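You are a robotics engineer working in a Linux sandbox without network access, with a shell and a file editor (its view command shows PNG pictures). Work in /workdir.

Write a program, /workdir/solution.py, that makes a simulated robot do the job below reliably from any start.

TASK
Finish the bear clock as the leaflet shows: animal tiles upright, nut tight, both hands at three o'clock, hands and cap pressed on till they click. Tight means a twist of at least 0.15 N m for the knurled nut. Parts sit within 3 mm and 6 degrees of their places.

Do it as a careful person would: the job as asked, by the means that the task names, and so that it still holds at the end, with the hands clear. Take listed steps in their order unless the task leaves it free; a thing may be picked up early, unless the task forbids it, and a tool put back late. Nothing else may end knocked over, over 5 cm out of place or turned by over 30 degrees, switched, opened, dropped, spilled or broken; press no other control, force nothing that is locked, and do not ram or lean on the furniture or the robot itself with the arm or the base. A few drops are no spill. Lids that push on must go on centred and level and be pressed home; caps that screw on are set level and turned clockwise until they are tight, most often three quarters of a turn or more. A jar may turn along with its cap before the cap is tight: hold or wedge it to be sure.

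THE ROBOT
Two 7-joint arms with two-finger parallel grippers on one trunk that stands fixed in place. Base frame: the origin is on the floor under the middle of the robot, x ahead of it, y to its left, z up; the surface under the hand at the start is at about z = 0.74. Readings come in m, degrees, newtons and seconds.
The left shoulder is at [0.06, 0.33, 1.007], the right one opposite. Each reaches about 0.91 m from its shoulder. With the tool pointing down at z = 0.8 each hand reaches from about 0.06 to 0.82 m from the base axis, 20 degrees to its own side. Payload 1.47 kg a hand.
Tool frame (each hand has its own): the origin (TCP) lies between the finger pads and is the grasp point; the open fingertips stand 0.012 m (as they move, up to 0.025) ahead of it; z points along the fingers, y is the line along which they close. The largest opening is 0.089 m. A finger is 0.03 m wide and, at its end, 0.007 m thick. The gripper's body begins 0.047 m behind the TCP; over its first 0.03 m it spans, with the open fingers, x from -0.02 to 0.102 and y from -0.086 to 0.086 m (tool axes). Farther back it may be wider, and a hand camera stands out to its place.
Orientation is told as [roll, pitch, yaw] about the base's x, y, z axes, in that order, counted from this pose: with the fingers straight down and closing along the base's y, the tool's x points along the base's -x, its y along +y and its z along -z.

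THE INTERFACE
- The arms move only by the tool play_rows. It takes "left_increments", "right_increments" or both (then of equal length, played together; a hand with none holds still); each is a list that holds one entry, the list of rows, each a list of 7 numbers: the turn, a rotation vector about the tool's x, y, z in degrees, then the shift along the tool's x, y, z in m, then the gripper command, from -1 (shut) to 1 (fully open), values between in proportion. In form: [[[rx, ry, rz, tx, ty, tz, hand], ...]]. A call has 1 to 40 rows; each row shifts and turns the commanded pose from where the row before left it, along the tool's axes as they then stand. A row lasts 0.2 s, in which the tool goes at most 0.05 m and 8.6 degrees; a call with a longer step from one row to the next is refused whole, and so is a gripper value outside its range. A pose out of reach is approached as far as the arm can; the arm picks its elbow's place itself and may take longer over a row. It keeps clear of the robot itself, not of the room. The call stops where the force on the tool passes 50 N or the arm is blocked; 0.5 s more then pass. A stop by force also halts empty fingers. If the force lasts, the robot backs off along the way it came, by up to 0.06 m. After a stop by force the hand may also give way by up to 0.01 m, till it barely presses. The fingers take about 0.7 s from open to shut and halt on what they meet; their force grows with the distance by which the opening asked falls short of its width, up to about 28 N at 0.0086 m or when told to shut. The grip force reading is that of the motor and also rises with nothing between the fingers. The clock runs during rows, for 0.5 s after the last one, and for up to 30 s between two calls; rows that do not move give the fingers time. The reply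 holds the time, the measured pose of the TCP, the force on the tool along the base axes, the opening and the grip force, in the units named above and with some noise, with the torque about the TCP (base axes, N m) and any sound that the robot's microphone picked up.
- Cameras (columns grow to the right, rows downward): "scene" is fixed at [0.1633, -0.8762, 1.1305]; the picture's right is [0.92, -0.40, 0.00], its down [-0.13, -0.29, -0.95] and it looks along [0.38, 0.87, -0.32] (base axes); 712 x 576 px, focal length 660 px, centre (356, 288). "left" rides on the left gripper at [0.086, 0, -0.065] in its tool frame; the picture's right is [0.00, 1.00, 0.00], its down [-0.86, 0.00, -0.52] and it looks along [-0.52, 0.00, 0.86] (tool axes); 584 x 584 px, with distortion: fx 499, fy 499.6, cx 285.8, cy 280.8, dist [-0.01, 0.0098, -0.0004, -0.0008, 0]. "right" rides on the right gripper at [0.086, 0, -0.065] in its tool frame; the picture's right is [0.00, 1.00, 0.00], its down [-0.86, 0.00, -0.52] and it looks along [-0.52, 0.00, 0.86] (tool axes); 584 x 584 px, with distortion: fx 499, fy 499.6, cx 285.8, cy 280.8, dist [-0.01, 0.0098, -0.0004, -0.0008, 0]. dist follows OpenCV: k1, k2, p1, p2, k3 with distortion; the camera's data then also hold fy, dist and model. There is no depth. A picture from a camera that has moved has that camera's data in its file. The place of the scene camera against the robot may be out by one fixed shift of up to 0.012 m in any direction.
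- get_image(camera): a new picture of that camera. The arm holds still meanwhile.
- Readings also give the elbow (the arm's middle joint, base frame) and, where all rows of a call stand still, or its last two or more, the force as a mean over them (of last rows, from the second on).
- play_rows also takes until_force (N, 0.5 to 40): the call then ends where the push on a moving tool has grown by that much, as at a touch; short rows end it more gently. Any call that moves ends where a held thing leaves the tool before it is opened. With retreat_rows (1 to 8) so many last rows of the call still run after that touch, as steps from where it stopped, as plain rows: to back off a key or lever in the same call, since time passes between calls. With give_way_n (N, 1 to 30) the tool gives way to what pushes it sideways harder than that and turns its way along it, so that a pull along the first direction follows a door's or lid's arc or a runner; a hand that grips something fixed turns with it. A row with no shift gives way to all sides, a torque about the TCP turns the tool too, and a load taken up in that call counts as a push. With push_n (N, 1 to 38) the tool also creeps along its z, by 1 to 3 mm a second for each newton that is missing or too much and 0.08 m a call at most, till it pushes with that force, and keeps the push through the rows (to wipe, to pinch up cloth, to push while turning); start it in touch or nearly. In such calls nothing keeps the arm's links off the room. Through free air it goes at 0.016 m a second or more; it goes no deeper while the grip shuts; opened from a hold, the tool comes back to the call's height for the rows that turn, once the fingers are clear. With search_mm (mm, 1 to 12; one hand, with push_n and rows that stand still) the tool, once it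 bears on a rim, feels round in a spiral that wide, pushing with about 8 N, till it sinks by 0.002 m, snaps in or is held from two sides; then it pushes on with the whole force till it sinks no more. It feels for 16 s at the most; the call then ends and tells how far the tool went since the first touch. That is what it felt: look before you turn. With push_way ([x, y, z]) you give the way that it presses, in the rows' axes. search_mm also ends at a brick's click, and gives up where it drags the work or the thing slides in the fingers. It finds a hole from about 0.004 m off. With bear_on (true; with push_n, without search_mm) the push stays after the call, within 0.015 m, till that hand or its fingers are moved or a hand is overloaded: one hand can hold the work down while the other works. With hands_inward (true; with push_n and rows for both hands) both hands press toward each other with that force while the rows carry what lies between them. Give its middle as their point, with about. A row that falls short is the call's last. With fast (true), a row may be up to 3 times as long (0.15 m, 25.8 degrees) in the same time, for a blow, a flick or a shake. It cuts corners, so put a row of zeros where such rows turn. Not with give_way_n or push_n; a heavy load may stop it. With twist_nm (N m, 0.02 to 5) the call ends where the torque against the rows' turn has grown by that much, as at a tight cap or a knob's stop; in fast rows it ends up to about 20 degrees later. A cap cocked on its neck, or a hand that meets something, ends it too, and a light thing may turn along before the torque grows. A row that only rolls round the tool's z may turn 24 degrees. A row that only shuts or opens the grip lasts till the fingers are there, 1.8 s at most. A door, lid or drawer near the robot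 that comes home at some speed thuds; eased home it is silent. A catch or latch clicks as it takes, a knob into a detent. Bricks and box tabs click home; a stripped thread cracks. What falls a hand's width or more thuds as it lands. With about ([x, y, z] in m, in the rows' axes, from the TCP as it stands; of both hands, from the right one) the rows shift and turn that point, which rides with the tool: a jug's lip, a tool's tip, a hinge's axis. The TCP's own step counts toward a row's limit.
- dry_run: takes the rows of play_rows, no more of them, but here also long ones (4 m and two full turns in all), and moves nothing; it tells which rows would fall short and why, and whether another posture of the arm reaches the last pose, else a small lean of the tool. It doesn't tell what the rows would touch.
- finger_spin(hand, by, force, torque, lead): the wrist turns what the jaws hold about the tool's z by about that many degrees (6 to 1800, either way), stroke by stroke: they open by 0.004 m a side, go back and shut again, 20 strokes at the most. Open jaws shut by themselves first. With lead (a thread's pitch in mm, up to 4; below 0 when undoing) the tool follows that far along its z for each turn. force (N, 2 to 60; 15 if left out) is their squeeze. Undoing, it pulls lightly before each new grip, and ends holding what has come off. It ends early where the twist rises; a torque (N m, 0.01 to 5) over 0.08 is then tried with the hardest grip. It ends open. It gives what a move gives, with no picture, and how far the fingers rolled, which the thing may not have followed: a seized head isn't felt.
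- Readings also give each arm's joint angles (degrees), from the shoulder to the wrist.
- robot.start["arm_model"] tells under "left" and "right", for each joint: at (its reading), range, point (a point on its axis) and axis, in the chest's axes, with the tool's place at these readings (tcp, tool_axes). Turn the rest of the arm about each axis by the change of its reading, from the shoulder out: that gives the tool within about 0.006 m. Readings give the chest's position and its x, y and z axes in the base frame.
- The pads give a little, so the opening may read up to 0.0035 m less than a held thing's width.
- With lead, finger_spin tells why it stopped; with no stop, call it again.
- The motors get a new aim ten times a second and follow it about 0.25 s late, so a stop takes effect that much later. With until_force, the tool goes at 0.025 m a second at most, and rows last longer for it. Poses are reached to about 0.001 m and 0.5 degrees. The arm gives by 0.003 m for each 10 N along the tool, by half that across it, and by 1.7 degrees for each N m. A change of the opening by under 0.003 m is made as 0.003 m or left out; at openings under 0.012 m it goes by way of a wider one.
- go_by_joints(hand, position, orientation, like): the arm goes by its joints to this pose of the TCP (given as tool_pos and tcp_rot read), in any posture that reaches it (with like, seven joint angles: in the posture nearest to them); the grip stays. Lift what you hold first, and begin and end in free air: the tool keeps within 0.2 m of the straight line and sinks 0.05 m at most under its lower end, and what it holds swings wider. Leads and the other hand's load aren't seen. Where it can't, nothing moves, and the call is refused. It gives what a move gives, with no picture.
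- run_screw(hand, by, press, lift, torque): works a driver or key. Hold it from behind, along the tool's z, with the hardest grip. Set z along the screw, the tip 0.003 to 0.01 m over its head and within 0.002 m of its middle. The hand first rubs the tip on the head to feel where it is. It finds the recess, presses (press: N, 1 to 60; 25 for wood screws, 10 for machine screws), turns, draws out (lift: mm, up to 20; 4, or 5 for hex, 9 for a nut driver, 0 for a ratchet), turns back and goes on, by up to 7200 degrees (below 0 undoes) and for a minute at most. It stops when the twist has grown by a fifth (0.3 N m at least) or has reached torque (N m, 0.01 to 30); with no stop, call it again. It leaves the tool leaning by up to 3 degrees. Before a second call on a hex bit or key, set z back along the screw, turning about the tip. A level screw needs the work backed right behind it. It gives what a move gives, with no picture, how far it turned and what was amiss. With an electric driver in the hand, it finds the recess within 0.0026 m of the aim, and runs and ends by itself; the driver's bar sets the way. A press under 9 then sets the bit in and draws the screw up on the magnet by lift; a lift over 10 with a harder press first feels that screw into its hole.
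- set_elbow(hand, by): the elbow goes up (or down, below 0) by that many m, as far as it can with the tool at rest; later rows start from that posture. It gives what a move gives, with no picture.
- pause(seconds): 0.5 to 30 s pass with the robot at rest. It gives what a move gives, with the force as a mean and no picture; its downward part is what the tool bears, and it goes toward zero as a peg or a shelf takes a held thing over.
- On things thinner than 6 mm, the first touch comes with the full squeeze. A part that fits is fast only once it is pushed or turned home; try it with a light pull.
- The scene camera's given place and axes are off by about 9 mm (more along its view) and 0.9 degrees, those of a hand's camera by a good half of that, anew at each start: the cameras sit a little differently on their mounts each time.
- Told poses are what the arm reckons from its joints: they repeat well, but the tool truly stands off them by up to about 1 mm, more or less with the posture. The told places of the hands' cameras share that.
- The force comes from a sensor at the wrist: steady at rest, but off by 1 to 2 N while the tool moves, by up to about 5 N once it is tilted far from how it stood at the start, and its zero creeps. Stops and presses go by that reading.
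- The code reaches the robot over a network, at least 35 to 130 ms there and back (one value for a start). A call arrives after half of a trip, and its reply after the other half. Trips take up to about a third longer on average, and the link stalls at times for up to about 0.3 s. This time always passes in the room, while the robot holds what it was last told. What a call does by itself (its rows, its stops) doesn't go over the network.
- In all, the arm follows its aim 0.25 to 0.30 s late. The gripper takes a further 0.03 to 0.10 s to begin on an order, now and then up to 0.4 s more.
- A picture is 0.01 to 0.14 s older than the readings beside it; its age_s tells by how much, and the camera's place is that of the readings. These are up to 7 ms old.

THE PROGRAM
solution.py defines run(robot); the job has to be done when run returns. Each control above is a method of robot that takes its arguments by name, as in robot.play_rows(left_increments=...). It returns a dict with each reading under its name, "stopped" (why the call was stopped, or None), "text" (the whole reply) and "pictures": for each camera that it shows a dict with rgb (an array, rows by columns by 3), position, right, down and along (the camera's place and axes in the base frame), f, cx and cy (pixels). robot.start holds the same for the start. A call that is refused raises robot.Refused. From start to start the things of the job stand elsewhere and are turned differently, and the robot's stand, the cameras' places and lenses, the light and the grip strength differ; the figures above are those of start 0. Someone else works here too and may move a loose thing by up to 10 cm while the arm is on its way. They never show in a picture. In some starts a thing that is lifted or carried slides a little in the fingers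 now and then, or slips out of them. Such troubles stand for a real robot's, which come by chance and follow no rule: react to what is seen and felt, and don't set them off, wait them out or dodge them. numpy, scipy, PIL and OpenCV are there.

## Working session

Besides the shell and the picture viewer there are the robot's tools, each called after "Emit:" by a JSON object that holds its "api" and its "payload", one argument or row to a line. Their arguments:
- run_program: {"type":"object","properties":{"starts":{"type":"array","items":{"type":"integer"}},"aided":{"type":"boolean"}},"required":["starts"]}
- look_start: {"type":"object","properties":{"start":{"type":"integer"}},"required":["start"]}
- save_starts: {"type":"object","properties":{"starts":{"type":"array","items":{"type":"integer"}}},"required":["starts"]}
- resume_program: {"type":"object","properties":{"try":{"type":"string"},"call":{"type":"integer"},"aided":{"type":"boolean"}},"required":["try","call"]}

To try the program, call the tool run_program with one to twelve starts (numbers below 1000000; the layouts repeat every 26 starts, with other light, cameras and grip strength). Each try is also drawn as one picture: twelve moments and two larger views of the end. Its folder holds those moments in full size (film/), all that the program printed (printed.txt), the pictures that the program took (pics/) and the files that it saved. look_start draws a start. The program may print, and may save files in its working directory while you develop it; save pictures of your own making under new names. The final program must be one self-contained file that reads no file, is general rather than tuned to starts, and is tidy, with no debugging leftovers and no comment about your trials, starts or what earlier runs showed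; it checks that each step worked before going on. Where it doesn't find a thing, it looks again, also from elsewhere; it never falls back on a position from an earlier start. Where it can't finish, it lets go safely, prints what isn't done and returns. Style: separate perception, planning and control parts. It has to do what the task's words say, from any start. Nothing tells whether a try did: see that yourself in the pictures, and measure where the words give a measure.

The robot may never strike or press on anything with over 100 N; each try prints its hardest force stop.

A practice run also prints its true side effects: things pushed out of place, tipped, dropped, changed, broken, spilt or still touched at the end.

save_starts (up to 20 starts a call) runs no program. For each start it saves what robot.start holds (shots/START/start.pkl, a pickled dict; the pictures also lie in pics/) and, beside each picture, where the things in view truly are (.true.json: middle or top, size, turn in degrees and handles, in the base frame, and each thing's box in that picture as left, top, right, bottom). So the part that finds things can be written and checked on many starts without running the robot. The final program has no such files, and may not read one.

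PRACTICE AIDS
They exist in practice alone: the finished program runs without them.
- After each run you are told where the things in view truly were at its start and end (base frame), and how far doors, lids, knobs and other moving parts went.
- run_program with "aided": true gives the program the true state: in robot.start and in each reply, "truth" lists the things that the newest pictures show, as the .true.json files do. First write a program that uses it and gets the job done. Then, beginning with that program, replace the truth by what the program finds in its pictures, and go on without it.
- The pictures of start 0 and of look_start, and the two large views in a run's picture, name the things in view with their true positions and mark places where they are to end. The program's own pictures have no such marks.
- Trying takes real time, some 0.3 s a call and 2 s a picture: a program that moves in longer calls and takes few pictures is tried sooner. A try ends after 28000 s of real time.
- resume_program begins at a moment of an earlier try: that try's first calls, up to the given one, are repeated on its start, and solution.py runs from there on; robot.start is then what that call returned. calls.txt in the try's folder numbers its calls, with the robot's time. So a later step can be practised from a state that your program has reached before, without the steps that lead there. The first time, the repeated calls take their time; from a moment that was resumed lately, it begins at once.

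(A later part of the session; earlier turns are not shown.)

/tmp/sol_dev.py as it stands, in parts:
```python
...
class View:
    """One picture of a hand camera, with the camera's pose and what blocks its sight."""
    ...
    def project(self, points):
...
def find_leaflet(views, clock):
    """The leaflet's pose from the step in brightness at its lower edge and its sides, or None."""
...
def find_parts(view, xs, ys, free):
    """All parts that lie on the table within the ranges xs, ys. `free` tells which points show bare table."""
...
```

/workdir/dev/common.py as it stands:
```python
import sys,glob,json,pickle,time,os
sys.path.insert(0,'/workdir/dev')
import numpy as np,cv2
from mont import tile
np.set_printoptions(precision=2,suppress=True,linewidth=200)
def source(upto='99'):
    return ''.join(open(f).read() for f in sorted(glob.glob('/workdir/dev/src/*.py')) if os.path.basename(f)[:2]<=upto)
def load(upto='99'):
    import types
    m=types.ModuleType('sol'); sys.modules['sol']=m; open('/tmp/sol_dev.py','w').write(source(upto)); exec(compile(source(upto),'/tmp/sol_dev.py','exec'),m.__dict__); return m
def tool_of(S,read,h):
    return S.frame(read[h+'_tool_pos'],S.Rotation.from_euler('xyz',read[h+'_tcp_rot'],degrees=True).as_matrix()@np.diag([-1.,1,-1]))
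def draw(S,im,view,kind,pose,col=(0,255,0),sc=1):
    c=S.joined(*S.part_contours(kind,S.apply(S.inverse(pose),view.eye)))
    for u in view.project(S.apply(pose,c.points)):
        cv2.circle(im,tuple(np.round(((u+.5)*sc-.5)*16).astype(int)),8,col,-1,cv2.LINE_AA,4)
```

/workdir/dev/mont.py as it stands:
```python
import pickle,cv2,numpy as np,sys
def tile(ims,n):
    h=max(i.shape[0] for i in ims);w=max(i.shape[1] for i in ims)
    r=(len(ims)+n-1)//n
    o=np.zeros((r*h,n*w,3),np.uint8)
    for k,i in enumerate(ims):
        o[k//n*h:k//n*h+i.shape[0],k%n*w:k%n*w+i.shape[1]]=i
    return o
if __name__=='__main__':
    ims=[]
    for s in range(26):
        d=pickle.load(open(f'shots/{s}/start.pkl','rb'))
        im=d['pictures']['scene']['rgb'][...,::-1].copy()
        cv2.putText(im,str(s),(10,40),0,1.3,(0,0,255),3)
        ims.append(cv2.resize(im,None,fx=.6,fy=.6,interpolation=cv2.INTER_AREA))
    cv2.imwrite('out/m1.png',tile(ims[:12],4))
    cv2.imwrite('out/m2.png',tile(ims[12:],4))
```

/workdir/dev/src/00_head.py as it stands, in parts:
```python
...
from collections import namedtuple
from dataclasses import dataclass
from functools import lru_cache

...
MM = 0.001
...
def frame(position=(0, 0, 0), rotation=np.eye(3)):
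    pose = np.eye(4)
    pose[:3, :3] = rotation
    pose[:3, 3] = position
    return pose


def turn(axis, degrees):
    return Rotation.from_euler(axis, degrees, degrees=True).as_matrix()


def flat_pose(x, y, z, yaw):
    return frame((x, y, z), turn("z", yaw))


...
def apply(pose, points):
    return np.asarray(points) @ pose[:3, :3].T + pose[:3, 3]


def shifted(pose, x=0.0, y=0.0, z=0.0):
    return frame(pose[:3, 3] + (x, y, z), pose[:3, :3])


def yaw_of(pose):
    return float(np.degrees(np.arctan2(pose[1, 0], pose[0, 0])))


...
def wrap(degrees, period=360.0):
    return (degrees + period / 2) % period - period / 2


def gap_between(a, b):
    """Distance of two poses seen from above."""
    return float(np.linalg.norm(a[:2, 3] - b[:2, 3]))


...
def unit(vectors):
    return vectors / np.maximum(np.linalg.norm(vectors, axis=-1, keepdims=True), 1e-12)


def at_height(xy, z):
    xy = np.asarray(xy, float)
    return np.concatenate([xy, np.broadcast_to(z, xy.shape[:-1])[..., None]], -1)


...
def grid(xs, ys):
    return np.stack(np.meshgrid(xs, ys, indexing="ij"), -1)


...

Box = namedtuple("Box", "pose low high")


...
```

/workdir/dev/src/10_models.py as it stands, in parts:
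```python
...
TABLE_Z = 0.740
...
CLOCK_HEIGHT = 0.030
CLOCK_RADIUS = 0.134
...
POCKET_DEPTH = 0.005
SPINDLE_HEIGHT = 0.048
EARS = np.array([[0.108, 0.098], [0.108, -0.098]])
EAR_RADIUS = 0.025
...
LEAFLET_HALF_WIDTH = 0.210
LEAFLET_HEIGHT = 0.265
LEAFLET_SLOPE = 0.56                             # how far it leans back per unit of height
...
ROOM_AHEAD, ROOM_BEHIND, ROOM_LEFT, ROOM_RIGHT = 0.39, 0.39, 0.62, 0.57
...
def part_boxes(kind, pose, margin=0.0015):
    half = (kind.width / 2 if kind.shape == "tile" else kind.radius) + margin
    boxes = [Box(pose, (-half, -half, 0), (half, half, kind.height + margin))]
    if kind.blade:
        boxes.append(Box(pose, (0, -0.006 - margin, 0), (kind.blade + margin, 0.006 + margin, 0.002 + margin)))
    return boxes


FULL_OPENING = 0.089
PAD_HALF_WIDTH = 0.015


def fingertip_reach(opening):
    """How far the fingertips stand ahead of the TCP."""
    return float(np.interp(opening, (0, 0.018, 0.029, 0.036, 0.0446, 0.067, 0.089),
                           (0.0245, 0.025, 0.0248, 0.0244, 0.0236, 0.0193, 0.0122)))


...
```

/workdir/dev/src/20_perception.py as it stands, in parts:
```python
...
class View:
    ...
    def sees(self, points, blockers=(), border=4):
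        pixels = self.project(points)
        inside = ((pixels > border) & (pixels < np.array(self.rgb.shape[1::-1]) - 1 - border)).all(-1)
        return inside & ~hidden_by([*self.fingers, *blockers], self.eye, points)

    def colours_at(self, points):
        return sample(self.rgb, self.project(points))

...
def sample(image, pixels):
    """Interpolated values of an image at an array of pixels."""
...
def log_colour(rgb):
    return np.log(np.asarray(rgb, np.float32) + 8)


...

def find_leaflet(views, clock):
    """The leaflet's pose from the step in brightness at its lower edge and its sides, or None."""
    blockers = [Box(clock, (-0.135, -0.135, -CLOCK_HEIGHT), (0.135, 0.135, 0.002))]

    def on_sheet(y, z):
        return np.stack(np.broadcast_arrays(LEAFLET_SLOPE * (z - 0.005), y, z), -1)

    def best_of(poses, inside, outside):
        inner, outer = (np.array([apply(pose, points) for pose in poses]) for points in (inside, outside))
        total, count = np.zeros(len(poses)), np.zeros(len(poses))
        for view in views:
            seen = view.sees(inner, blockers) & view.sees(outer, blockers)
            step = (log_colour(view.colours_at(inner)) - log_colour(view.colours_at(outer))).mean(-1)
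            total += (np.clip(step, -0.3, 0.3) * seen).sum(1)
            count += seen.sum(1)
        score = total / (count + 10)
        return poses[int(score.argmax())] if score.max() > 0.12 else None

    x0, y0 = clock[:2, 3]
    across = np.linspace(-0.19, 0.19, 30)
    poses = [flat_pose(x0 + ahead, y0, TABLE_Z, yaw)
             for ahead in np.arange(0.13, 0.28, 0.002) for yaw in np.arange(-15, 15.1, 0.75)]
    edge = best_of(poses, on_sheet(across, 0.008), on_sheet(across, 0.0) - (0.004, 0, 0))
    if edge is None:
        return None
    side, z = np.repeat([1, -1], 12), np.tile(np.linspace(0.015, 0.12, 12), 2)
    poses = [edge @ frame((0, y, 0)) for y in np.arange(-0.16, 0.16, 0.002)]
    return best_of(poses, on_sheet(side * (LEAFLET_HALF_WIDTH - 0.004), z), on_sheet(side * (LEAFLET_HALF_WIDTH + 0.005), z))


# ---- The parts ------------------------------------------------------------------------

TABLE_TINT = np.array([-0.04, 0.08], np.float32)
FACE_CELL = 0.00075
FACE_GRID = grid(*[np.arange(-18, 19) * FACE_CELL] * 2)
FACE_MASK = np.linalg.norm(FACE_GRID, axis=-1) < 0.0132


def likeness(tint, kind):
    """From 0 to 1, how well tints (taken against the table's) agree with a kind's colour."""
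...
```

View /workdir/out/a.png

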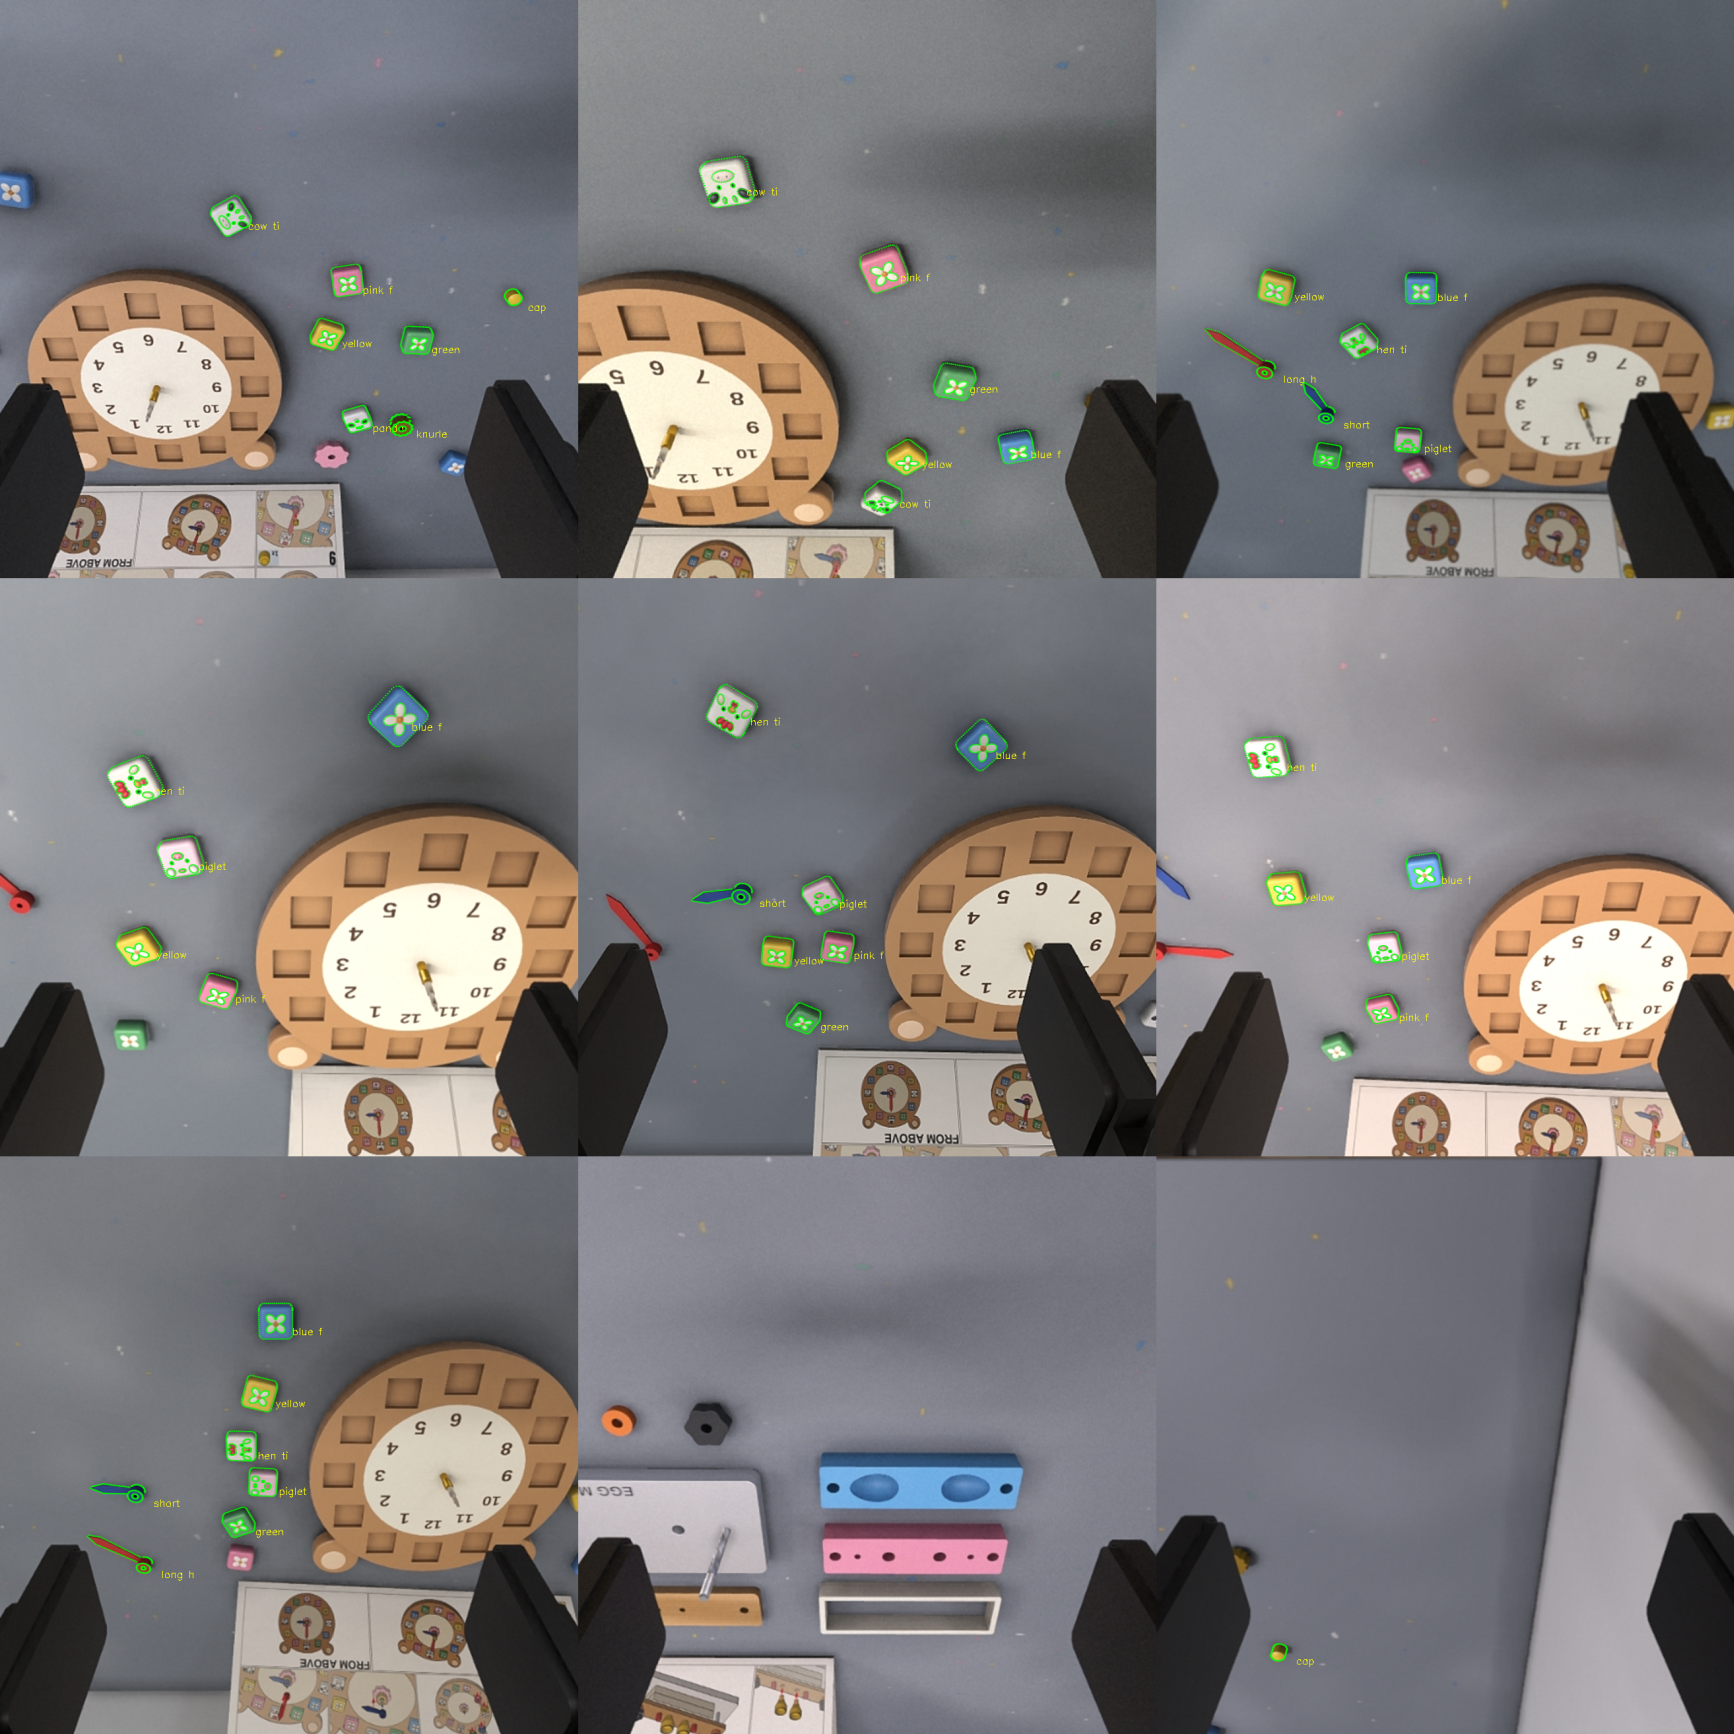

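```bash
cd /workdir; python - <<'E'
p='dev/src/00_head.py'; s=open(p).read()
s=s.replace('''Box = namedtuple("Box", "pose low high")
''','''Box = namedtuple("Box", "pose low high corner", defaults=(0.0,))       # its upright edges are rounded by `corner`


def cylinder(pose, radius, bottom, top):
    return Box(pose, (-radius, -radius, bottom), (radius, radius, top), radius)


def distance_to(boxes, points):
    """Distance from each point to the nearest of the boxes; negative inside."""
    nearest = np.full(points.shape[:-1], np.inf)
    for box in boxes:
        low, high = np.array(box.low), np.array(box.high)
        beyond = np.abs(apply(inverse(box.pose), points) - (low + high) / 2) - (high - low) / 2
        x, y, z = beyond[..., 0] + box.corner, beyond[..., 1] + box.corner, beyond[..., 2]
        flat = np.hypot(np.maximum(x, 0), np.maximum(y, 0)) + np.minimum(np.maximum(x, y), 0) - box.corner
        nearest = np.minimum(nearest, np.hypot(np.maximum(flat, 0), np.maximum(z, 0)) + np.minimum(np.maximum(flat, z), 0))
    return nearest
''')
s=s.replace("from dataclasses import dataclass\n","from dataclasses import dataclass, field\n")
open(p,'w').write(s)
p='dev/src/10_models.py'; s=open(p).read()
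s=s.replace('''    half = (kind.width / 2 if kind.shape == "tile" else kind.radius) + margin
    boxes = [Box(pose, (-half, -half, 0), (half, half, kind.height + margin))]
''','''    half = (kind.width / 2 if kind.shape == "tile" else kind.radius) + margin
    boxes = [Box(pose, (-half, -half, 0), (half, half, kind.height + margin), 0.004 if kind.shape == "tile" else half)]
''')
open(p,'w').write(s)
E
cat > dev/src/30_planning.py <<'E'
# ======================================================================================
# Planning
# ======================================================================================

@dataclass
class Scene:
    """What is known of the table."""
    clock: np.ndarray
    leaflet: np.ndarray = None
    loose: list = field(default_factory=list)    # sightings of the parts that lie about
    done: list = field(default_factory=list)     # steps whose part is in its place

    def furniture(self):
        x, y = self.clock[:2, 3]
        boxes = [Box(frame(), (-2, -2, 0), (2, 2, TABLE_Z)),
                 Box(frame(), (x + ROOM_AHEAD, -2, 0), (2, 2, 2)),
                 Box(frame(), (-2, y + ROOM_LEFT, 0), (2, 2, 2)),
                 Box(frame(), (-2, -2, 0), (2, y - ROOM_RIGHT, TABLE_Z + 0.08))]
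        half = LEAFLET_HALF_WIDTH if self.leaflet is not None else 0.31
        foot = self.leaflet if self.leaflet is not None else frame((x + 0.14, y, TABLE_Z))
        sheet = foot @ frame(rotation=turn("y", np.degrees(np.arctan(LEAFLET_SLOPE))))
        return [*boxes, Box(sheet, (-0.003, -half, 0), (0.2, half, LEAFLET_HEIGHT * np.hypot(1, LEAFLET_SLOPE)))]

    def clock_body(self):
        ears = [cylinder(self.clock @ frame((*ear, 0)), EAR_RADIUS, -CLOCK_HEIGHT, 0) for ear in EARS]
        return [cylinder(self.clock, CLOCK_RADIUS, -CLOCK_HEIGHT, 0), *ears]

    def on_clock(self, margin=0.0015):
        parts = [box for step in self.done for box in part_boxes(step.kind, self.clock @ step.seat, margin)]
        return [cylinder(self.clock, 0.003 + margin, 0, SPINDLE_HEIGHT), *parts]

    def obstacles(self, apart_from=None):
        parts = [box for part in self.loose if part is not apart_from for box in part_boxes(part.kind, part.pose, 0)]
        return [*self.furniture(), *self.clock_body(), *self.on_clock(0), *parts]


# ---- The arm's reach and bulk ---------------------------------------------------------

class Kinematics:
    """One arm's chain. Postures are planned with the third joint at zero, which keeps the elbow up."""

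    def __init__(self, model, chest):
        self.zero = np.radians(model["at"])
        self.points = apply(chest, model["point"])
        self.axes = unit(np.array(model["axis"], float) @ chest[:3, :3].T)
        self.tool = chest @ frame(model["tcp"], Rotation.from_matrix(np.array(model["tool_axes"]).T).as_matrix())
        self.shoulder = self.points[1]

    def forward(self, postures):
        """Tool poses, joint places and joint axes for rows of joint angles."""
        angles = np.radians(postures) - self.zero
        moved = np.tile(np.eye(4), (len(angles), 1, 1))
        points, axes = [], []
        for point, axis, angle in zip(self.points, self.axes, angles.T):
            points.append(moved[:, :3, :3] @ point + moved[:, :3, 3])
            axes.append(moved[:, :3, :3] @ axis)
            moved[:, :3, :3] = moved[:, :3, :3] @ Rotation.from_rotvec(np.outer(angle, axis)).as_matrix()
            moved[:, :3, 3] = points[-1] - moved[:, :3, :3] @ point
        return moved @ self.tool, np.stack(points, 1), np.stack(axes, 1)

    def inverse(self, poses):
        """Joint angles for tool poses, and which of the poses they reach."""
        wrist = poses[:, :3, 3] - 0.25 * poses[:, :3, 2] - self.shoulder
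        postures = np.tile([0.0, 20, 0, 100, 0, 75, 0], (len(poses), 1))
        postures[:, 0] = np.degrees(np.arctan2(wrist[:, 1], wrist[:, 0])) * np.sign(self.axes[0, 2])
        tools, _, axes = self.forward(postures)
        rest = tools[:, :3, :3].transpose(0, 2, 1) @ poses[:, :3, :3]
        roll = np.degrees(np.arctan2(rest[:, 1, 0] - rest[:, 0, 1], rest[:, 0, 0] + rest[:, 1, 1]))
        postures[:, 6] = roll * np.sum(axes[:, 6] * tools[:, :3, 2], 1)
        free = [0, 1, 3, 4, 5, 6]
        for _ in range(20):
            tools, points, axes = self.forward(postures)
            twist = Rotation.from_matrix(poses[:, :3, :3] @ tools[:, :3, :3].transpose(0, 2, 1)).as_rotvec()
            error = np.concatenate([poses[:, :3, 3] - tools[:, :3, 3], 0.3 * twist], 1)
            slopes = np.concatenate([np.cross(axes, tools[:, None, :3, 3] - points), 0.3 * axes], 2)[:, free]
            step = np.linalg.solve(slopes @ slopes.transpose(0, 2, 1) + 1e-4 * np.eye(6), slopes @ error[..., None])[..., 0]
            postures[:, free] += np.degrees(step) / np.maximum(1, 2 * np.abs(step).max(1, keepdims=True))
            postures[:, 3] = np.maximum(postures[:, 3], 25)
        return wrap(postures), np.linalg.norm(error, axis=1) < 0.0005

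    def strain(self, poses):
        """Postures for tool poses, and a cost that grows toward a straight elbow or wrist and the roll's ends."""
        postures, reached = self.inverse(poses)
        elbow, swivel, wrist, roll = postures[:, 3], np.abs(postures[:, 4]), postures[:, 5], np.abs(postures[:, 6])
        excess = np.stack([(55 - elbow) / 23, (elbow - 150) / 20, (swivel - 60) / 50, (30 - wrist) / 18,
                           (wrist - 140) / 20, (roll - 110) / 45], 1).clip(0)
        return postures, np.where(reached & (excess.max(1) < 1), (excess ** 2).sum(1), np.inf)

    def clearance(self, postures, opening, obstacles, load=()):
        """The least gap between the obstacles and the arm, its gripper and what that holds."""
        tools, joints, _ = self.forward(postures)
        balls = np.array([*gripper_balls(opening), *((*point, 0) for point in load)])
        centres = np.einsum("nij,kj->nki", tools[:, :3, :3], balls[:, :3]) + tools[:, None, :3, 3]
        forearm = joints[:, 3:4] + (joints[:, 5:6] - joints[:, 3:4]) * np.linspace(0, 1, 5)[:, None]
        radii = np.concatenate([balls[:, 3], np.full(5, 0.075)])
        return (distance_to(obstacles, np.concatenate([centres, forearm], 1)) - radii).min(1)


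def gripper_balls(opening):
    """Balls (x, y, z, radius) that enclose the gripper: tightly at the fingertips, amply farther back."""
    tip, inner = fingertip_reach(opening), opening / 2
    finger = [(x, inner + y, tip - back, 0) for x in np.linspace(-PAD_HALF_WIDTH, PAD_HALF_WIDTH, 5)
              for y, back in ((0, 0), (0.007, 0), (0.007, 0.008))]
    finger += [(x, inner + 0.005, tip - back, 0.009) for x in (-0.008, 0.008) for back in (0.016, 0.028)]
    finger += [(0, inner + 0.004, -0.022, 0.022), (0, inner + 0.022, -0.050, 0.030), (0, 0.030, -0.080, 0.036)]
    body = [(0, 0, -0.115, 0.052), (0, 0, -0.165, 0.055), (0, 0, -0.225, 0.060),
            (0.092, 0, -0.081, 0.031), (0.060, 0, -0.110, 0.025), (-0.045, 0, -0.088, 0.027), (-0.045, 0, -0.112, 0.027)]
    return [*finger, *((x, -y, z, radius) for x, y, z, radius in finger), *body]


def tool_pose(position, heading, tilt):
    """Fingers down with the camera toward `heading`; a positive tilt leans the fingers toward the camera."""
    return frame(position, turn("z", heading) @ turn("y", -tilt) @ np.diag([1.0, -1.0, -1.0]))


# ---- Routes ---------------------------------------------------------------------------

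def plan_route(chain, start, goal, opening, obstacles, load=()):
    """Legs of tool poses that lead from start to goal as low as the obstacles allow, or None."""
    ends, reached = chain.inverse(np.array([start, goal]))
    if not reached[1]:
        return None
    margin = min(0.018, chain.clearance(ends, opening, obstacles, load).min() - 0.002)
    for pull in (0.0, 0.10, 0.20):
        for level in TABLE_Z + np.array([0.0, 0.10, 0.13, 0.17, 0.22, 0.32]):
            corners = [shifted(end, z=max(0, level - end[2, 3])) for end in (start, goal)]
            if pull:
                corners[1:1] = [shifted(corner, -pull) for corner in corners]
            postures, reached = chain.inverse(np.array([start, *corners, goal]))
            if not reached[1:].all():
                continue
            legs = [np.linspace(a, b, 2 + int(np.abs(b - a).max() / 1.5))[1:]
                    for a, b in zip(postures, postures[1:]) if np.abs(b - a).max() > 1e-3]
            if not legs:
                return [[goal]]
            if chain.clearance(np.concatenate(legs), opening, obstacles, load).min() >= margin:
                legs = [list(chain.forward(leg)[0]) for leg in legs]
                legs[-1][-1] = goal
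                return legs
    return None


def plan_viewpoint(chain, obstacles, target, distance, heading, tilt):
    """A tool pose near the wished heading and tilt whose camera looks at the target, or None.

    The heading counts from the direction in which the arm reaches out.
    """
    outward = np.degrees(np.arctan2(*(np.asarray(target) - chain.shoulder)[1::-1]))
    poses, costs = [], []
    for more_heading in range(-60, 61, 15):
        for more_tilt in range(-30, 21, 10):
            pose = tool_pose((0, 0, 0), outward + heading + more_heading, tilt + more_tilt)
            poses.append(shifted(pose, *(target - apply(pose, CAMERA_PLACE + distance * CAMERA_VIEW))))
            costs.append((more_heading / 30) ** 2 + (more_tilt / 15) ** 2)
    postures, strain = chain.strain(np.array(poses))
    costs = np.where(chain.clearance(postures, FULL_OPENING, obstacles) > 0.025, costs + 2 * strain, np.inf)
    return poses[int(costs.argmin())] if np.isfinite(costs.min()) else None


# ---- Grasps ---------------------------------------------------------------------------

HOVER = 0.045                                    # height over a grasp from which the camera checks it
JAW_PLAY = 0.011                                 # how much wider than a part the fingers open
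ANY_TILT = (0, 10, 20, 28, 35, 42, 48, -10, -20)

# The arm takes the part with the tool at `grasp` in the part's frame, and carries it to the pose `target`.
Transfer = namedtuple("Transfer", "arm part grasp target cost")


def grasp_pose(kind, heading, tilt, tip_height):
    """The tool in a part's frame, such that the lowest corners of the pads are tip_height over its foot."""
    pose = tool_pose((0, 0, 0), heading, tilt)
    tip = fingertip_reach(kind.width)
    middle = apply(pose, (-0.9 * PAD_HALF_WIDTH * np.tanh(tilt / 20), 0, tip))
    lowest = apply(pose, (-PAD_HALF_WIDTH * np.sign(tilt), 0, tip))
    return shifted(pose, -middle[0], -middle[1], tip_height - lowest[2])


def grasp_choices(kind, tilts, tip_height):
    """Grasps that lay the pads flat on a part, and a cost for each."""
    first, step = {"tile": (0, 90), "rosette": (22.5, 45), "nut": (15, 30)}.get(kind.shape, (0, 15))
    grasps, costs = [], []
    for heading in np.arange(first, 360, step):
        for tilt in tilts:
            grasps.append(grasp_pose(kind, heading, tilt, tip_height))
            blade_hidden = (1 - np.cos(np.radians(heading))) / 4 + abs(np.sin(np.radians(heading))) if kind.blade else 0
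            costs.append((tilt / (35 if tilt > 0 else 15)) ** 2 + blade_hidden)
    return np.array(grasps), np.array(costs)


def rate_poses(chain, poses, opening, obstacles):
    """The cost of lowering the tool to each pose, with the roll it takes; infinite where that cannot be done."""
    _, first, repeats = np.unique(np.round(poses.reshape(len(poses), -1), 5) + 0.0, axis=0,
                                  return_index=True, return_inverse=True)
    poses = poses[first]
    postures, costs = chain.strain(poses)
    fit = np.flatnonzero(np.isfinite(costs))
    if len(fit):
        above, strain = chain.strain(np.array([shifted(pose, z=HOVER + 0.015) for pose in poses[fit]]))
        gaps = [chain.clearance(postures[fit] + share * (above - postures[fit]), opening, obstacles)
                for share in (0, 0.15, 0.5, 1)]
        cramped = np.clip(1 - gaps[1] / 0.009, 0, 1)
        costs[fit] += np.where(np.min(gaps, 0) > 0.0004, 0.3 * strain + 3 * cramped ** 2, np.inf)
    return costs[repeats.ravel()], postures[repeats.ravel(), 6]


def plan_transfer(arms, scene, part, targets, tilts, tip_height):
    """The cheapest way for one arm to carry a part to one of the target poses, or None."""
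    kind, obstacles, best = part.kind, scene.obstacles(apart_from=part), None
    grasps, awkward = grasp_choices(kind, tilts, tip_height)
    for arm in arms:
        pick, pick_roll = rate_poses(arm.chain, part.pose @ grasps, kind.width + JAW_PLAY, obstacles)
        usable = np.flatnonzero(np.isfinite(pick))
        if not len(usable):
            continue
        places = (np.array(targets)[:, None] @ grasps[usable]).reshape(-1, 4, 4)
        place, place_roll = (values.reshape(len(targets), -1)
                             for values in rate_poses(arm.chain, places, kind.width + JAW_PLAY, obstacles))
        costs = (pick + awkward)[usable] + place + np.abs(place_roll - pick_roll[usable]) / 600
        target, grasp = np.unravel_index(costs.argmin(), costs.shape)
        cost = costs.min() + 3 * gap_between(part.pose, targets[target])
        if np.isfinite(cost) and (best is None or cost < best.cost):
            best = Transfer(arm, part, grasps[usable[grasp]], targets[target], cost)
    return best


def plan_seating(arms, scene, part, step):
    """A transfer straight to the part's seat. What is screwed or pressed on needs an upright tool."""
    kind = step.kind
    targets = [scene.clock @ step.seat @ flat_pose(0, 0, 0, yaw) for yaw in np.arange(0, 360, kind.symmetry or 15)]
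    tilts = ANY_TILT if kind.shape in ("tile", "rosette") else (0,)
    tip_height = {"tile": POCKET_DEPTH + 0.0008, "rosette": 0.0025, "hand": 0.0035}.get(kind.shape, 0.003)
    return plan_transfer(arms, scene, part, targets, tilts, tip_height)


def free_spot(scene, kind, near, apart_from=None):
    """The place on the bare table, near a wished one, that has room for a part and the fingers round it."""
    x, y = scene.clock[:2, 3]
    spots = at_height(grid(np.arange(x - ROOM_BEHIND + 0.07, x + 0.1, 0.01), np.arange(y - 0.35, y + 0.35, 0.01)), TABLE_Z)
    spots = spots.reshape(-1, 3)
    room = distance_to(scene.obstacles(apart_from)[1:], spots + (0, 0, MM))
    wanted = max(0.055, kind.blade + 0.015)
    return spots[np.argmin(np.linalg.norm(spots[:, :2] - near, axis=1) + 20 * np.maximum(wanted - room, 0))]


def plan_staging(arms, scene, part, step):
    """A transfer to a place on the table from which the part can be seated, or None."""
    kind, best = part.kind, None
    spot = free_spot(scene, kind, (scene.clock[0, 3] - 0.22, 0), part)
    others = Scene(scene.clock, scene.leaflet, [other for other in scene.loose if other is not part], scene.done)
    for yaw in np.arange(0, kind.symmetry or 1, 45):
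        staged = part._replace(pose=flat_pose(*spot, yaw))
        second = plan_seating(arms, others, staged, step)
        targets = [staged.pose @ flat_pose(0, 0, 0, more) for more in np.arange(0, 360, kind.symmetry or 15)]
        first = second and plan_transfer(arms, scene, part, targets, ANY_TILT, 0.003)
        if first and (best is None or first.cost + second.cost < best.cost):
            best = first._replace(cost=first.cost + second.cost)
    return best


def plan_step(arms, scene, step):
    """The next transfer for a step, and whether it ends in the seat; (None, False) if there is none."""
    def cheapest(planner):
        plans = [planner(arms, scene, part, step) for part in scene.loose if part.kind is step.kind]
        return min(filter(None, plans), key=lambda plan: plan.cost, default=None)

    direct = cheapest(plan_seating)
    if direct and direct.cost < 3.5:
        return direct, True
    staging = cheapest(plan_staging)
    if direct and (staging is None or direct.cost < staging.cost + 1):
        return direct, True
    return staging, False


E
python - <<'E'
p='/workdir/dev/src/10_models.py'; s=open(p).read()
s=s.replace("PAD_HALF_WIDTH = 0.015\n","PAD_HALF_WIDTH = 0.015\nCAMERA_PLACE = np.array([0.086, 0, -0.065])\nCAMERA_VIEW = np.array([-0.517, 0, 0.856])\n")
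open(p,'w').write(s)
E
cat > dev/t12.py <<'E'
# build approximate scenes for all layouts
from common import *
S=load('30')
B=[(.634,.009),(.583,.107),(.645,.067),(.611,-.047),(.683,.107),(.679,.071),(.685,.101),(.673,-.029),(.707,.079),(.627,-.039),(.651,.083),(.583,.057),(.629,.073),(.679,-.103),(.607,-.063),(.607,.023),(.585,.039),(.619,-.051),(.643,-.063),(.673,-.089),(.621,-.067),(.625,.009),(.689,.011),(.683,-.047),(.585,-.099),(.685,.007)]
NM={'cow hour tile':'COW','hen hour tile':'HEN','piglet hour tile':'PIGLET','panda hour tile':'PANDA','flower tile':'F','rosette':'ROSETTE','knurled nut':'NUT','short clock hand':'SHORT_HAND','long clock hand':'LONG_HAND','centre cap':'CAP'}
out={};ims=[]
for s in range(26):
    d=pickle.load(open(f'shots/{s}/start.pkl','rb')); c=S.flat_pose(*B[s],.77,0)
    V=[S.View(d['pictures'][h],np.eye(4),tool_of(S,d,h),.089) for h in('left','right')]
    sc=S.View(d['pictures']['scene'],np.eye(4),S.frame((0,0,5)),.089)
    t=time.time(); L=S.find_leaflet(V,c); t=time.time()-t
    if L is None: L=S.find_leaflet(V+[sc],c)
    T={}
    for f in glob.glob(f'shots/{s}/pics/*.true.json'):
        j=json.load(open(f)); j=j if isinstance(j,list) else j['things']
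        for th in j: T[(th['name'],tuple(th['centre']))]=th
    parts=[];cols={1:['PINK','YELLOW','BLUE','GREEN'],-1:['PINK','YELLOW','BLUE','GREEN']}
    fl=sorted([th for th in T.values() if th['name']=='flower tile'],key=lambda th:th['centre'][1])
    for i,th in enumerate(fl): parts.append((['PINK','YELLOW','BLUE','GREEN'][i%4],S.flat_pose(*th['centre'][:2],.74,th['yaw'])))
    for th in T.values():
        n=NM.get(th['name'])
        if n in(None,'F'): continue
        k=getattr(S,n); yaw=th['yaw']+(0 if n=='SHORT_HAND' else 90)
        parts.append((n,S.flat_pose(*th['centre'][:2],.74,yaw)@S.frame((-(k.blade/2-.004) if k.blade else 0,0,0))))
    if not any(n=='CAP' for n,_ in parts):
        F=S.find_parts(V[0],(.3,1.),(B[s][1]+.1,B[s][1]+.6),lambda p:(np.linalg.norm(p[...,:2]-B[s],axis=-1)>.15))
        parts+=[('CAP',f.pose) for f in F if f.kind is S.CAP][:1]
    out[s]=dict(clock=c,leaflet=L,parts=parts,model=d['arm_model'],chest=(d['chest position'],d['chest axes']))
    print(s,len(parts),None if L is None else ((L[:2,3]-c[:2,3])*1e3,S.yaw_of(L)),f'{t:.1f}',d['chest position'])
    for v in V:
        im=v.rgb[...,::-1].astype(np.uint8).copy()
        if L is not None:
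            q=np.array([(.56*.12,-.21,.125),(0,-.21,.005),(0,.21,.005),(.56*.12,.21,.125)]); q=np.concatenate([np.linspace(a,b,20) for a,b in zip(q,q[1:])])
            cv2.polylines(im,[v.project(S.apply(L,q)).astype(np.int32)],False,(0,255,0),2)
        ims.append(cv2.resize(im[380:],None,fx=.5,fy=.5,interpolation=cv2.INTER_AREA))
pickle.dump(out,open('out/scenes.pkl','wb')); cv2.imwrite('out/a.png',tile(ims,6))
E
python dev/t12.py
```

```text
0 17 None 0.4 [0.0001, 0.0, 1.007]
1 16 (array([ 208.16, -105.92]), 2.25) 0.4 [0.0, 0.0001, 1.007]
2 17 (array([191.73, -43.97]), 2.25) 0.4 [0.0002, 0.0, 1.0068]
3 17 (array([225.05,  79.99]), -0.7500000000000001) 0.4 [0.0001, 0.0002, 1.0069]
4 17 (array([204.03,  -2.  ]), 0.7500000000000001) 0.4 [-0.0002, 0.0001, 1.007]
5 16 (array([182., -18.]), 0.0) 0.4 [-0.0001, -0.0001, 1.007]
6 16 (array([176.74,  15.95]), 4.5) 0.4 [0.0001, -0.0001, 1.0069]
7 17 (array([207.71,  22.  ]), 0.7500000000000001) 0.4 [-0.0, 0.0001, 1.0071]
8 17 (array([178.84,  15.98]), -3.0000000000000004) 0.4 [-0.0001, -0.0001, 1.0069]
9 17 (array([184.21,  -3.99]), 3.0000000000000004) 0.4 [0.0001, -0.0, 1.0071]
10 17 None 0.4 [0.0, -0.0001, 1.0069]
11 17 (array([193.97,  -2.  ]), -0.7500000000000001) 0.4 [-0.0001, 0.0001, 1.007]
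12 16 (array([194.63, -15.99]), 2.25) 0.4 [0.0001, -0.0, 1.007]
13 17 (array([191.16, -31.99]), -1.5000000000000002) 0.4 [0.0, -0.0001, 1.0069]
14 17 None 0.4 [-0.0001, 0.0, 1.007]
15 17 (array([235.21, -19.98]), -2.25) 0.4 [-0.0, 0.0001, 1.0071]
16 17 None 0.4 [0.0002, -0.0, 1.007]
17 17 None 0.4 [-0.0, 0.0, 1.0072]
18 17 (array([181.65,  17.92]), -5.250000000000001) 0.4 [0.0001, -0.0, 1.007]
19 17 (array([198.63,  11.98]), -3.0000000000000004) 0.4 [-0.0001, -0.0001, 1.0069]
20 17 (array([189.7 ,  15.83]), 8.250000000000002) 0.4 [-0.0, 0.0001, 1.0069]
21 16 (array([195.95, -87.63]), -5.250000000000001) 0.4 [-0.0, -0.0, 1.0071]
22 16 (array([172., -34.]), 0.0) 0.4 [0.0, 0.0, 1.007]
23 17 (array([207.25, -41.91]), -3.7499999999999996) 0.4 [-0.0, -0.0001, 1.0073]
24 17 (array([202.51,  31.9 ]), -4.5) 0.4 [-0.0, -0.0, 1.007]
25 17 (array([194.33,  31.96]), 3.0000000000000004) 0.4 [-0.0001, 0.0, 1.0071]
```

View /workdir/out/a.png

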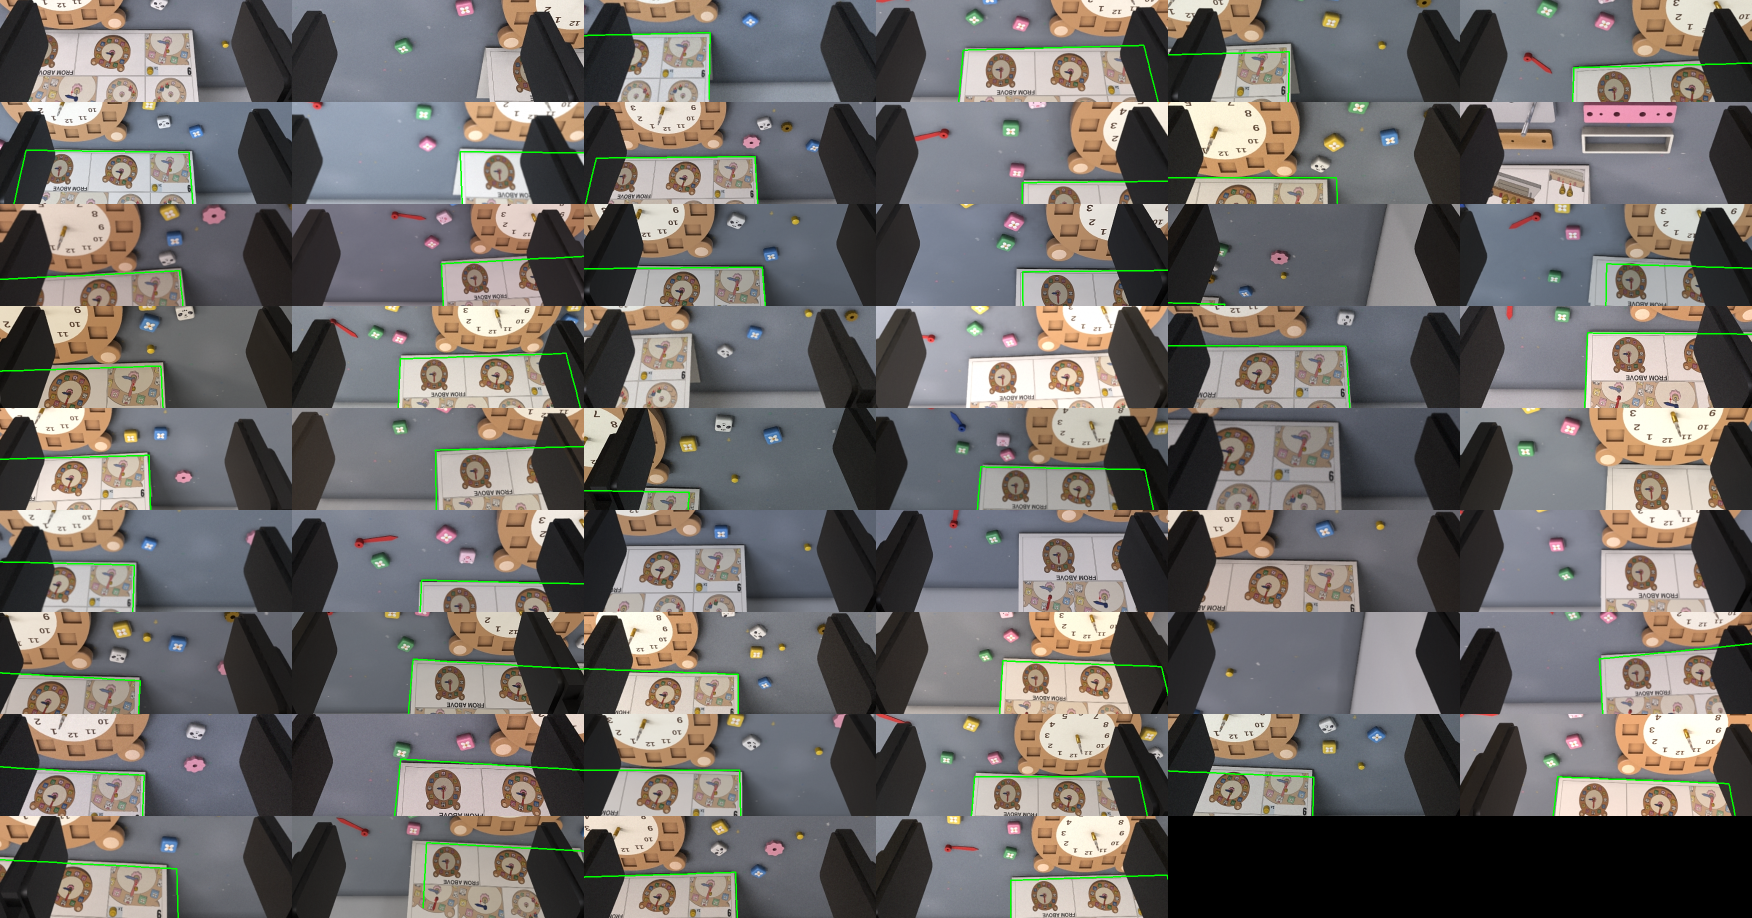

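```bash
cd /workdir; python - <<'E'
p='dev/src/20_perception.py'; s=open(p).read()
a=s.index("def find_leaflet"); b=s.index("# ---- The parts")
s=s[:a]+'''def find_leaflet(views, clock):
    """The leaflet's pose from where its bright paper begins, at the lower edge and at the sides, or None."""
    blockers = [Box(clock, (-0.135, -0.135, -CLOCK_HEIGHT), (0.135, 0.135, 0.002))]
    table = apply(clock, at_height(grid(np.arange(0, 0.15, 0.01), np.arange(-0.3, 0.3, 0.01)), -CLOCK_HEIGHT))
    papers = []
    for view in views:
        seen = view.sees(table, blockers)
        if seen.sum() > 30:
            level = np.median(log_colour(view.colours_at(table[seen])).mean(-1))
            papers.append((view, np.clip((log_colour(view.rgb).mean(-1) - level - 0.15) / 0.2, 0, 1)))

    def on_sheet(y, z):
        return np.stack(np.broadcast_arrays(LEAFLET_SLOPE * z, y, z), -1).reshape(-1, 3)

    def paper_share(poses, points):
        points = np.array([apply(pose, points) for pose in poses])
        total, count = np.zeros(len(poses)), np.full(len(poses), 5.0)
        for view, paper in papers:
            seen = view.sees(points, blockers)
            total += (sample(paper, view.project(points)) * seen).sum(1)
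            count += seen.sum(1)
        return total / count

    def best_of(poses, inside, outside):
        score = paper_share(poses, inside) - paper_share(poses, outside)
        return poses[int(score.argmax())] if score.max() > 0.4 else None

    across, band = np.linspace(-0.2, 0.2, 21)[:, None], np.arange(0.001, 0.016, 0.002)
    poses = [clock @ flat_pose(ahead, 0, -CLOCK_HEIGHT, yaw)
             for ahead in np.arange(0.12, 0.28, 0.002) for yaw in np.arange(-15, 15.1)]
    edge = best_of(poses, on_sheet(across, band), on_sheet(across, -band))
    if edge is None:
        return None
    sides, z = np.repeat([1, -1], 8)[:, None], np.tile(np.linspace(0.005, 0.06, 8), 2)[:, None]
    poses = [edge @ frame((0, y, 0)) for y in np.arange(-0.16, 0.16, 0.002)]
    return best_of(poses, on_sheet(sides * (LEAFLET_HALF_WIDTH - band), z), on_sheet(sides * (LEAFLET_HALF_WIDTH + band), z))


'''+s[b:]
open(p,'w').write(s)
E
sed -i 's/q=np.array(\[(.56\*.12,-.21,.125),(0,-.21,.005),(0,.21,.005),(.56\*.12,.21,.125)\])/q=np.array([(.56*.12,-.21,.12),(0,-.21,0),(0,.21,0),(.56*.12,.21,.12)])/' dev/t12.py; python dev/t12.py | cut -c1-60
```

```text
0 17 (array([167.91,  59.96]), 2.0) 1.7 [0.0001, 0.0, 1.007]
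1 16 (array([ 213.82, -103.98]), 1.0) 1.6 [0.0, 0.0001, 1.00
2 17 (array([184.87, -39.7 ]), 7.0) 1.7 [0.0002, 0.0, 1.0068
3 17 (array([226.3 ,  65.96]), -2.0) 1.6 [0.0001, 0.0002, 1.
4 17 (array([208.,   0.]), 0.0) 1.7 [-0.0002, 0.0001, 1.007]
5 16 (array([193.34, -37.99]), -1.0) 0.8 [-0.0001, -0.0001, 
6 16 (array([174.6 ,  19.95]), 4.0) 1.6 [0.0001, -0.0001, 1.
7 17 (array([208.,  22.]), 0.0) 1.6 [-0.0, 0.0001, 1.0071]
8 17 (array([157.37, -17.99]), -2.0) 1.6 [-0.0001, -0.0001, 
9 17 (array([178.,   0.]), 3.0000000000000004) 1.6 [0.0001, 
10 17 (array([ 165.71, -111.39]), 6.000000000000001) 1.6 [0.
11 17 (array([200.07,   2.  ]), -2.0) 1.6 [-0.0001, 0.0001, 
12 16 (array([197.22, -13.95]), 5.0) 1.6 [0.0001, -0.0, 1.00
13 17 (array([190., -30.]), 0.0) 1.7 [0.0, -0.0001, 1.0069]
14 17 None 1.6 [-0.0001, 0.0, 1.007]
15 17 (array([238., -16.]), 0.0) 1.7 [-0.0, 0.0001, 1.0071]
16 17 (array([191.48,  30.  ]), 1.0) 1.6 [0.0002, -0.0, 1.00
17 17 (array([ 185.7 , -131.98]), -1.0) 1.6 [-0.0, 0.0, 1.00
18 17 (array([178.94,  17.98]), -3.0000000000000004) 1.6 [0.
19 17 (array([206.63,  11.98]), -3.0000000000000004) 1.7 [-0
20 17 (array([198.85,  21.97]), 3.0000000000000004) 0.8 [-0.
21 16 (array([202.93, -87.95]), -2.0) 1.6 [-0.0, -0.0, 1.007
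22 16 (array([174.53, -27.96]), -3.0000000000000004) 1.6 [0.
23 17 (array([203.54, -43.97]), 2.0) 1.6 [-0.0, -0.0001, 1.0
24 17 (array([198.7 ,   9.98]), -4.0) 1.7 [-0.0, -0.0, 1.007
25 17 (array([195.37,  35.99]), 1.0) 1.6 [-0.0001, 0.0, 1.00
```

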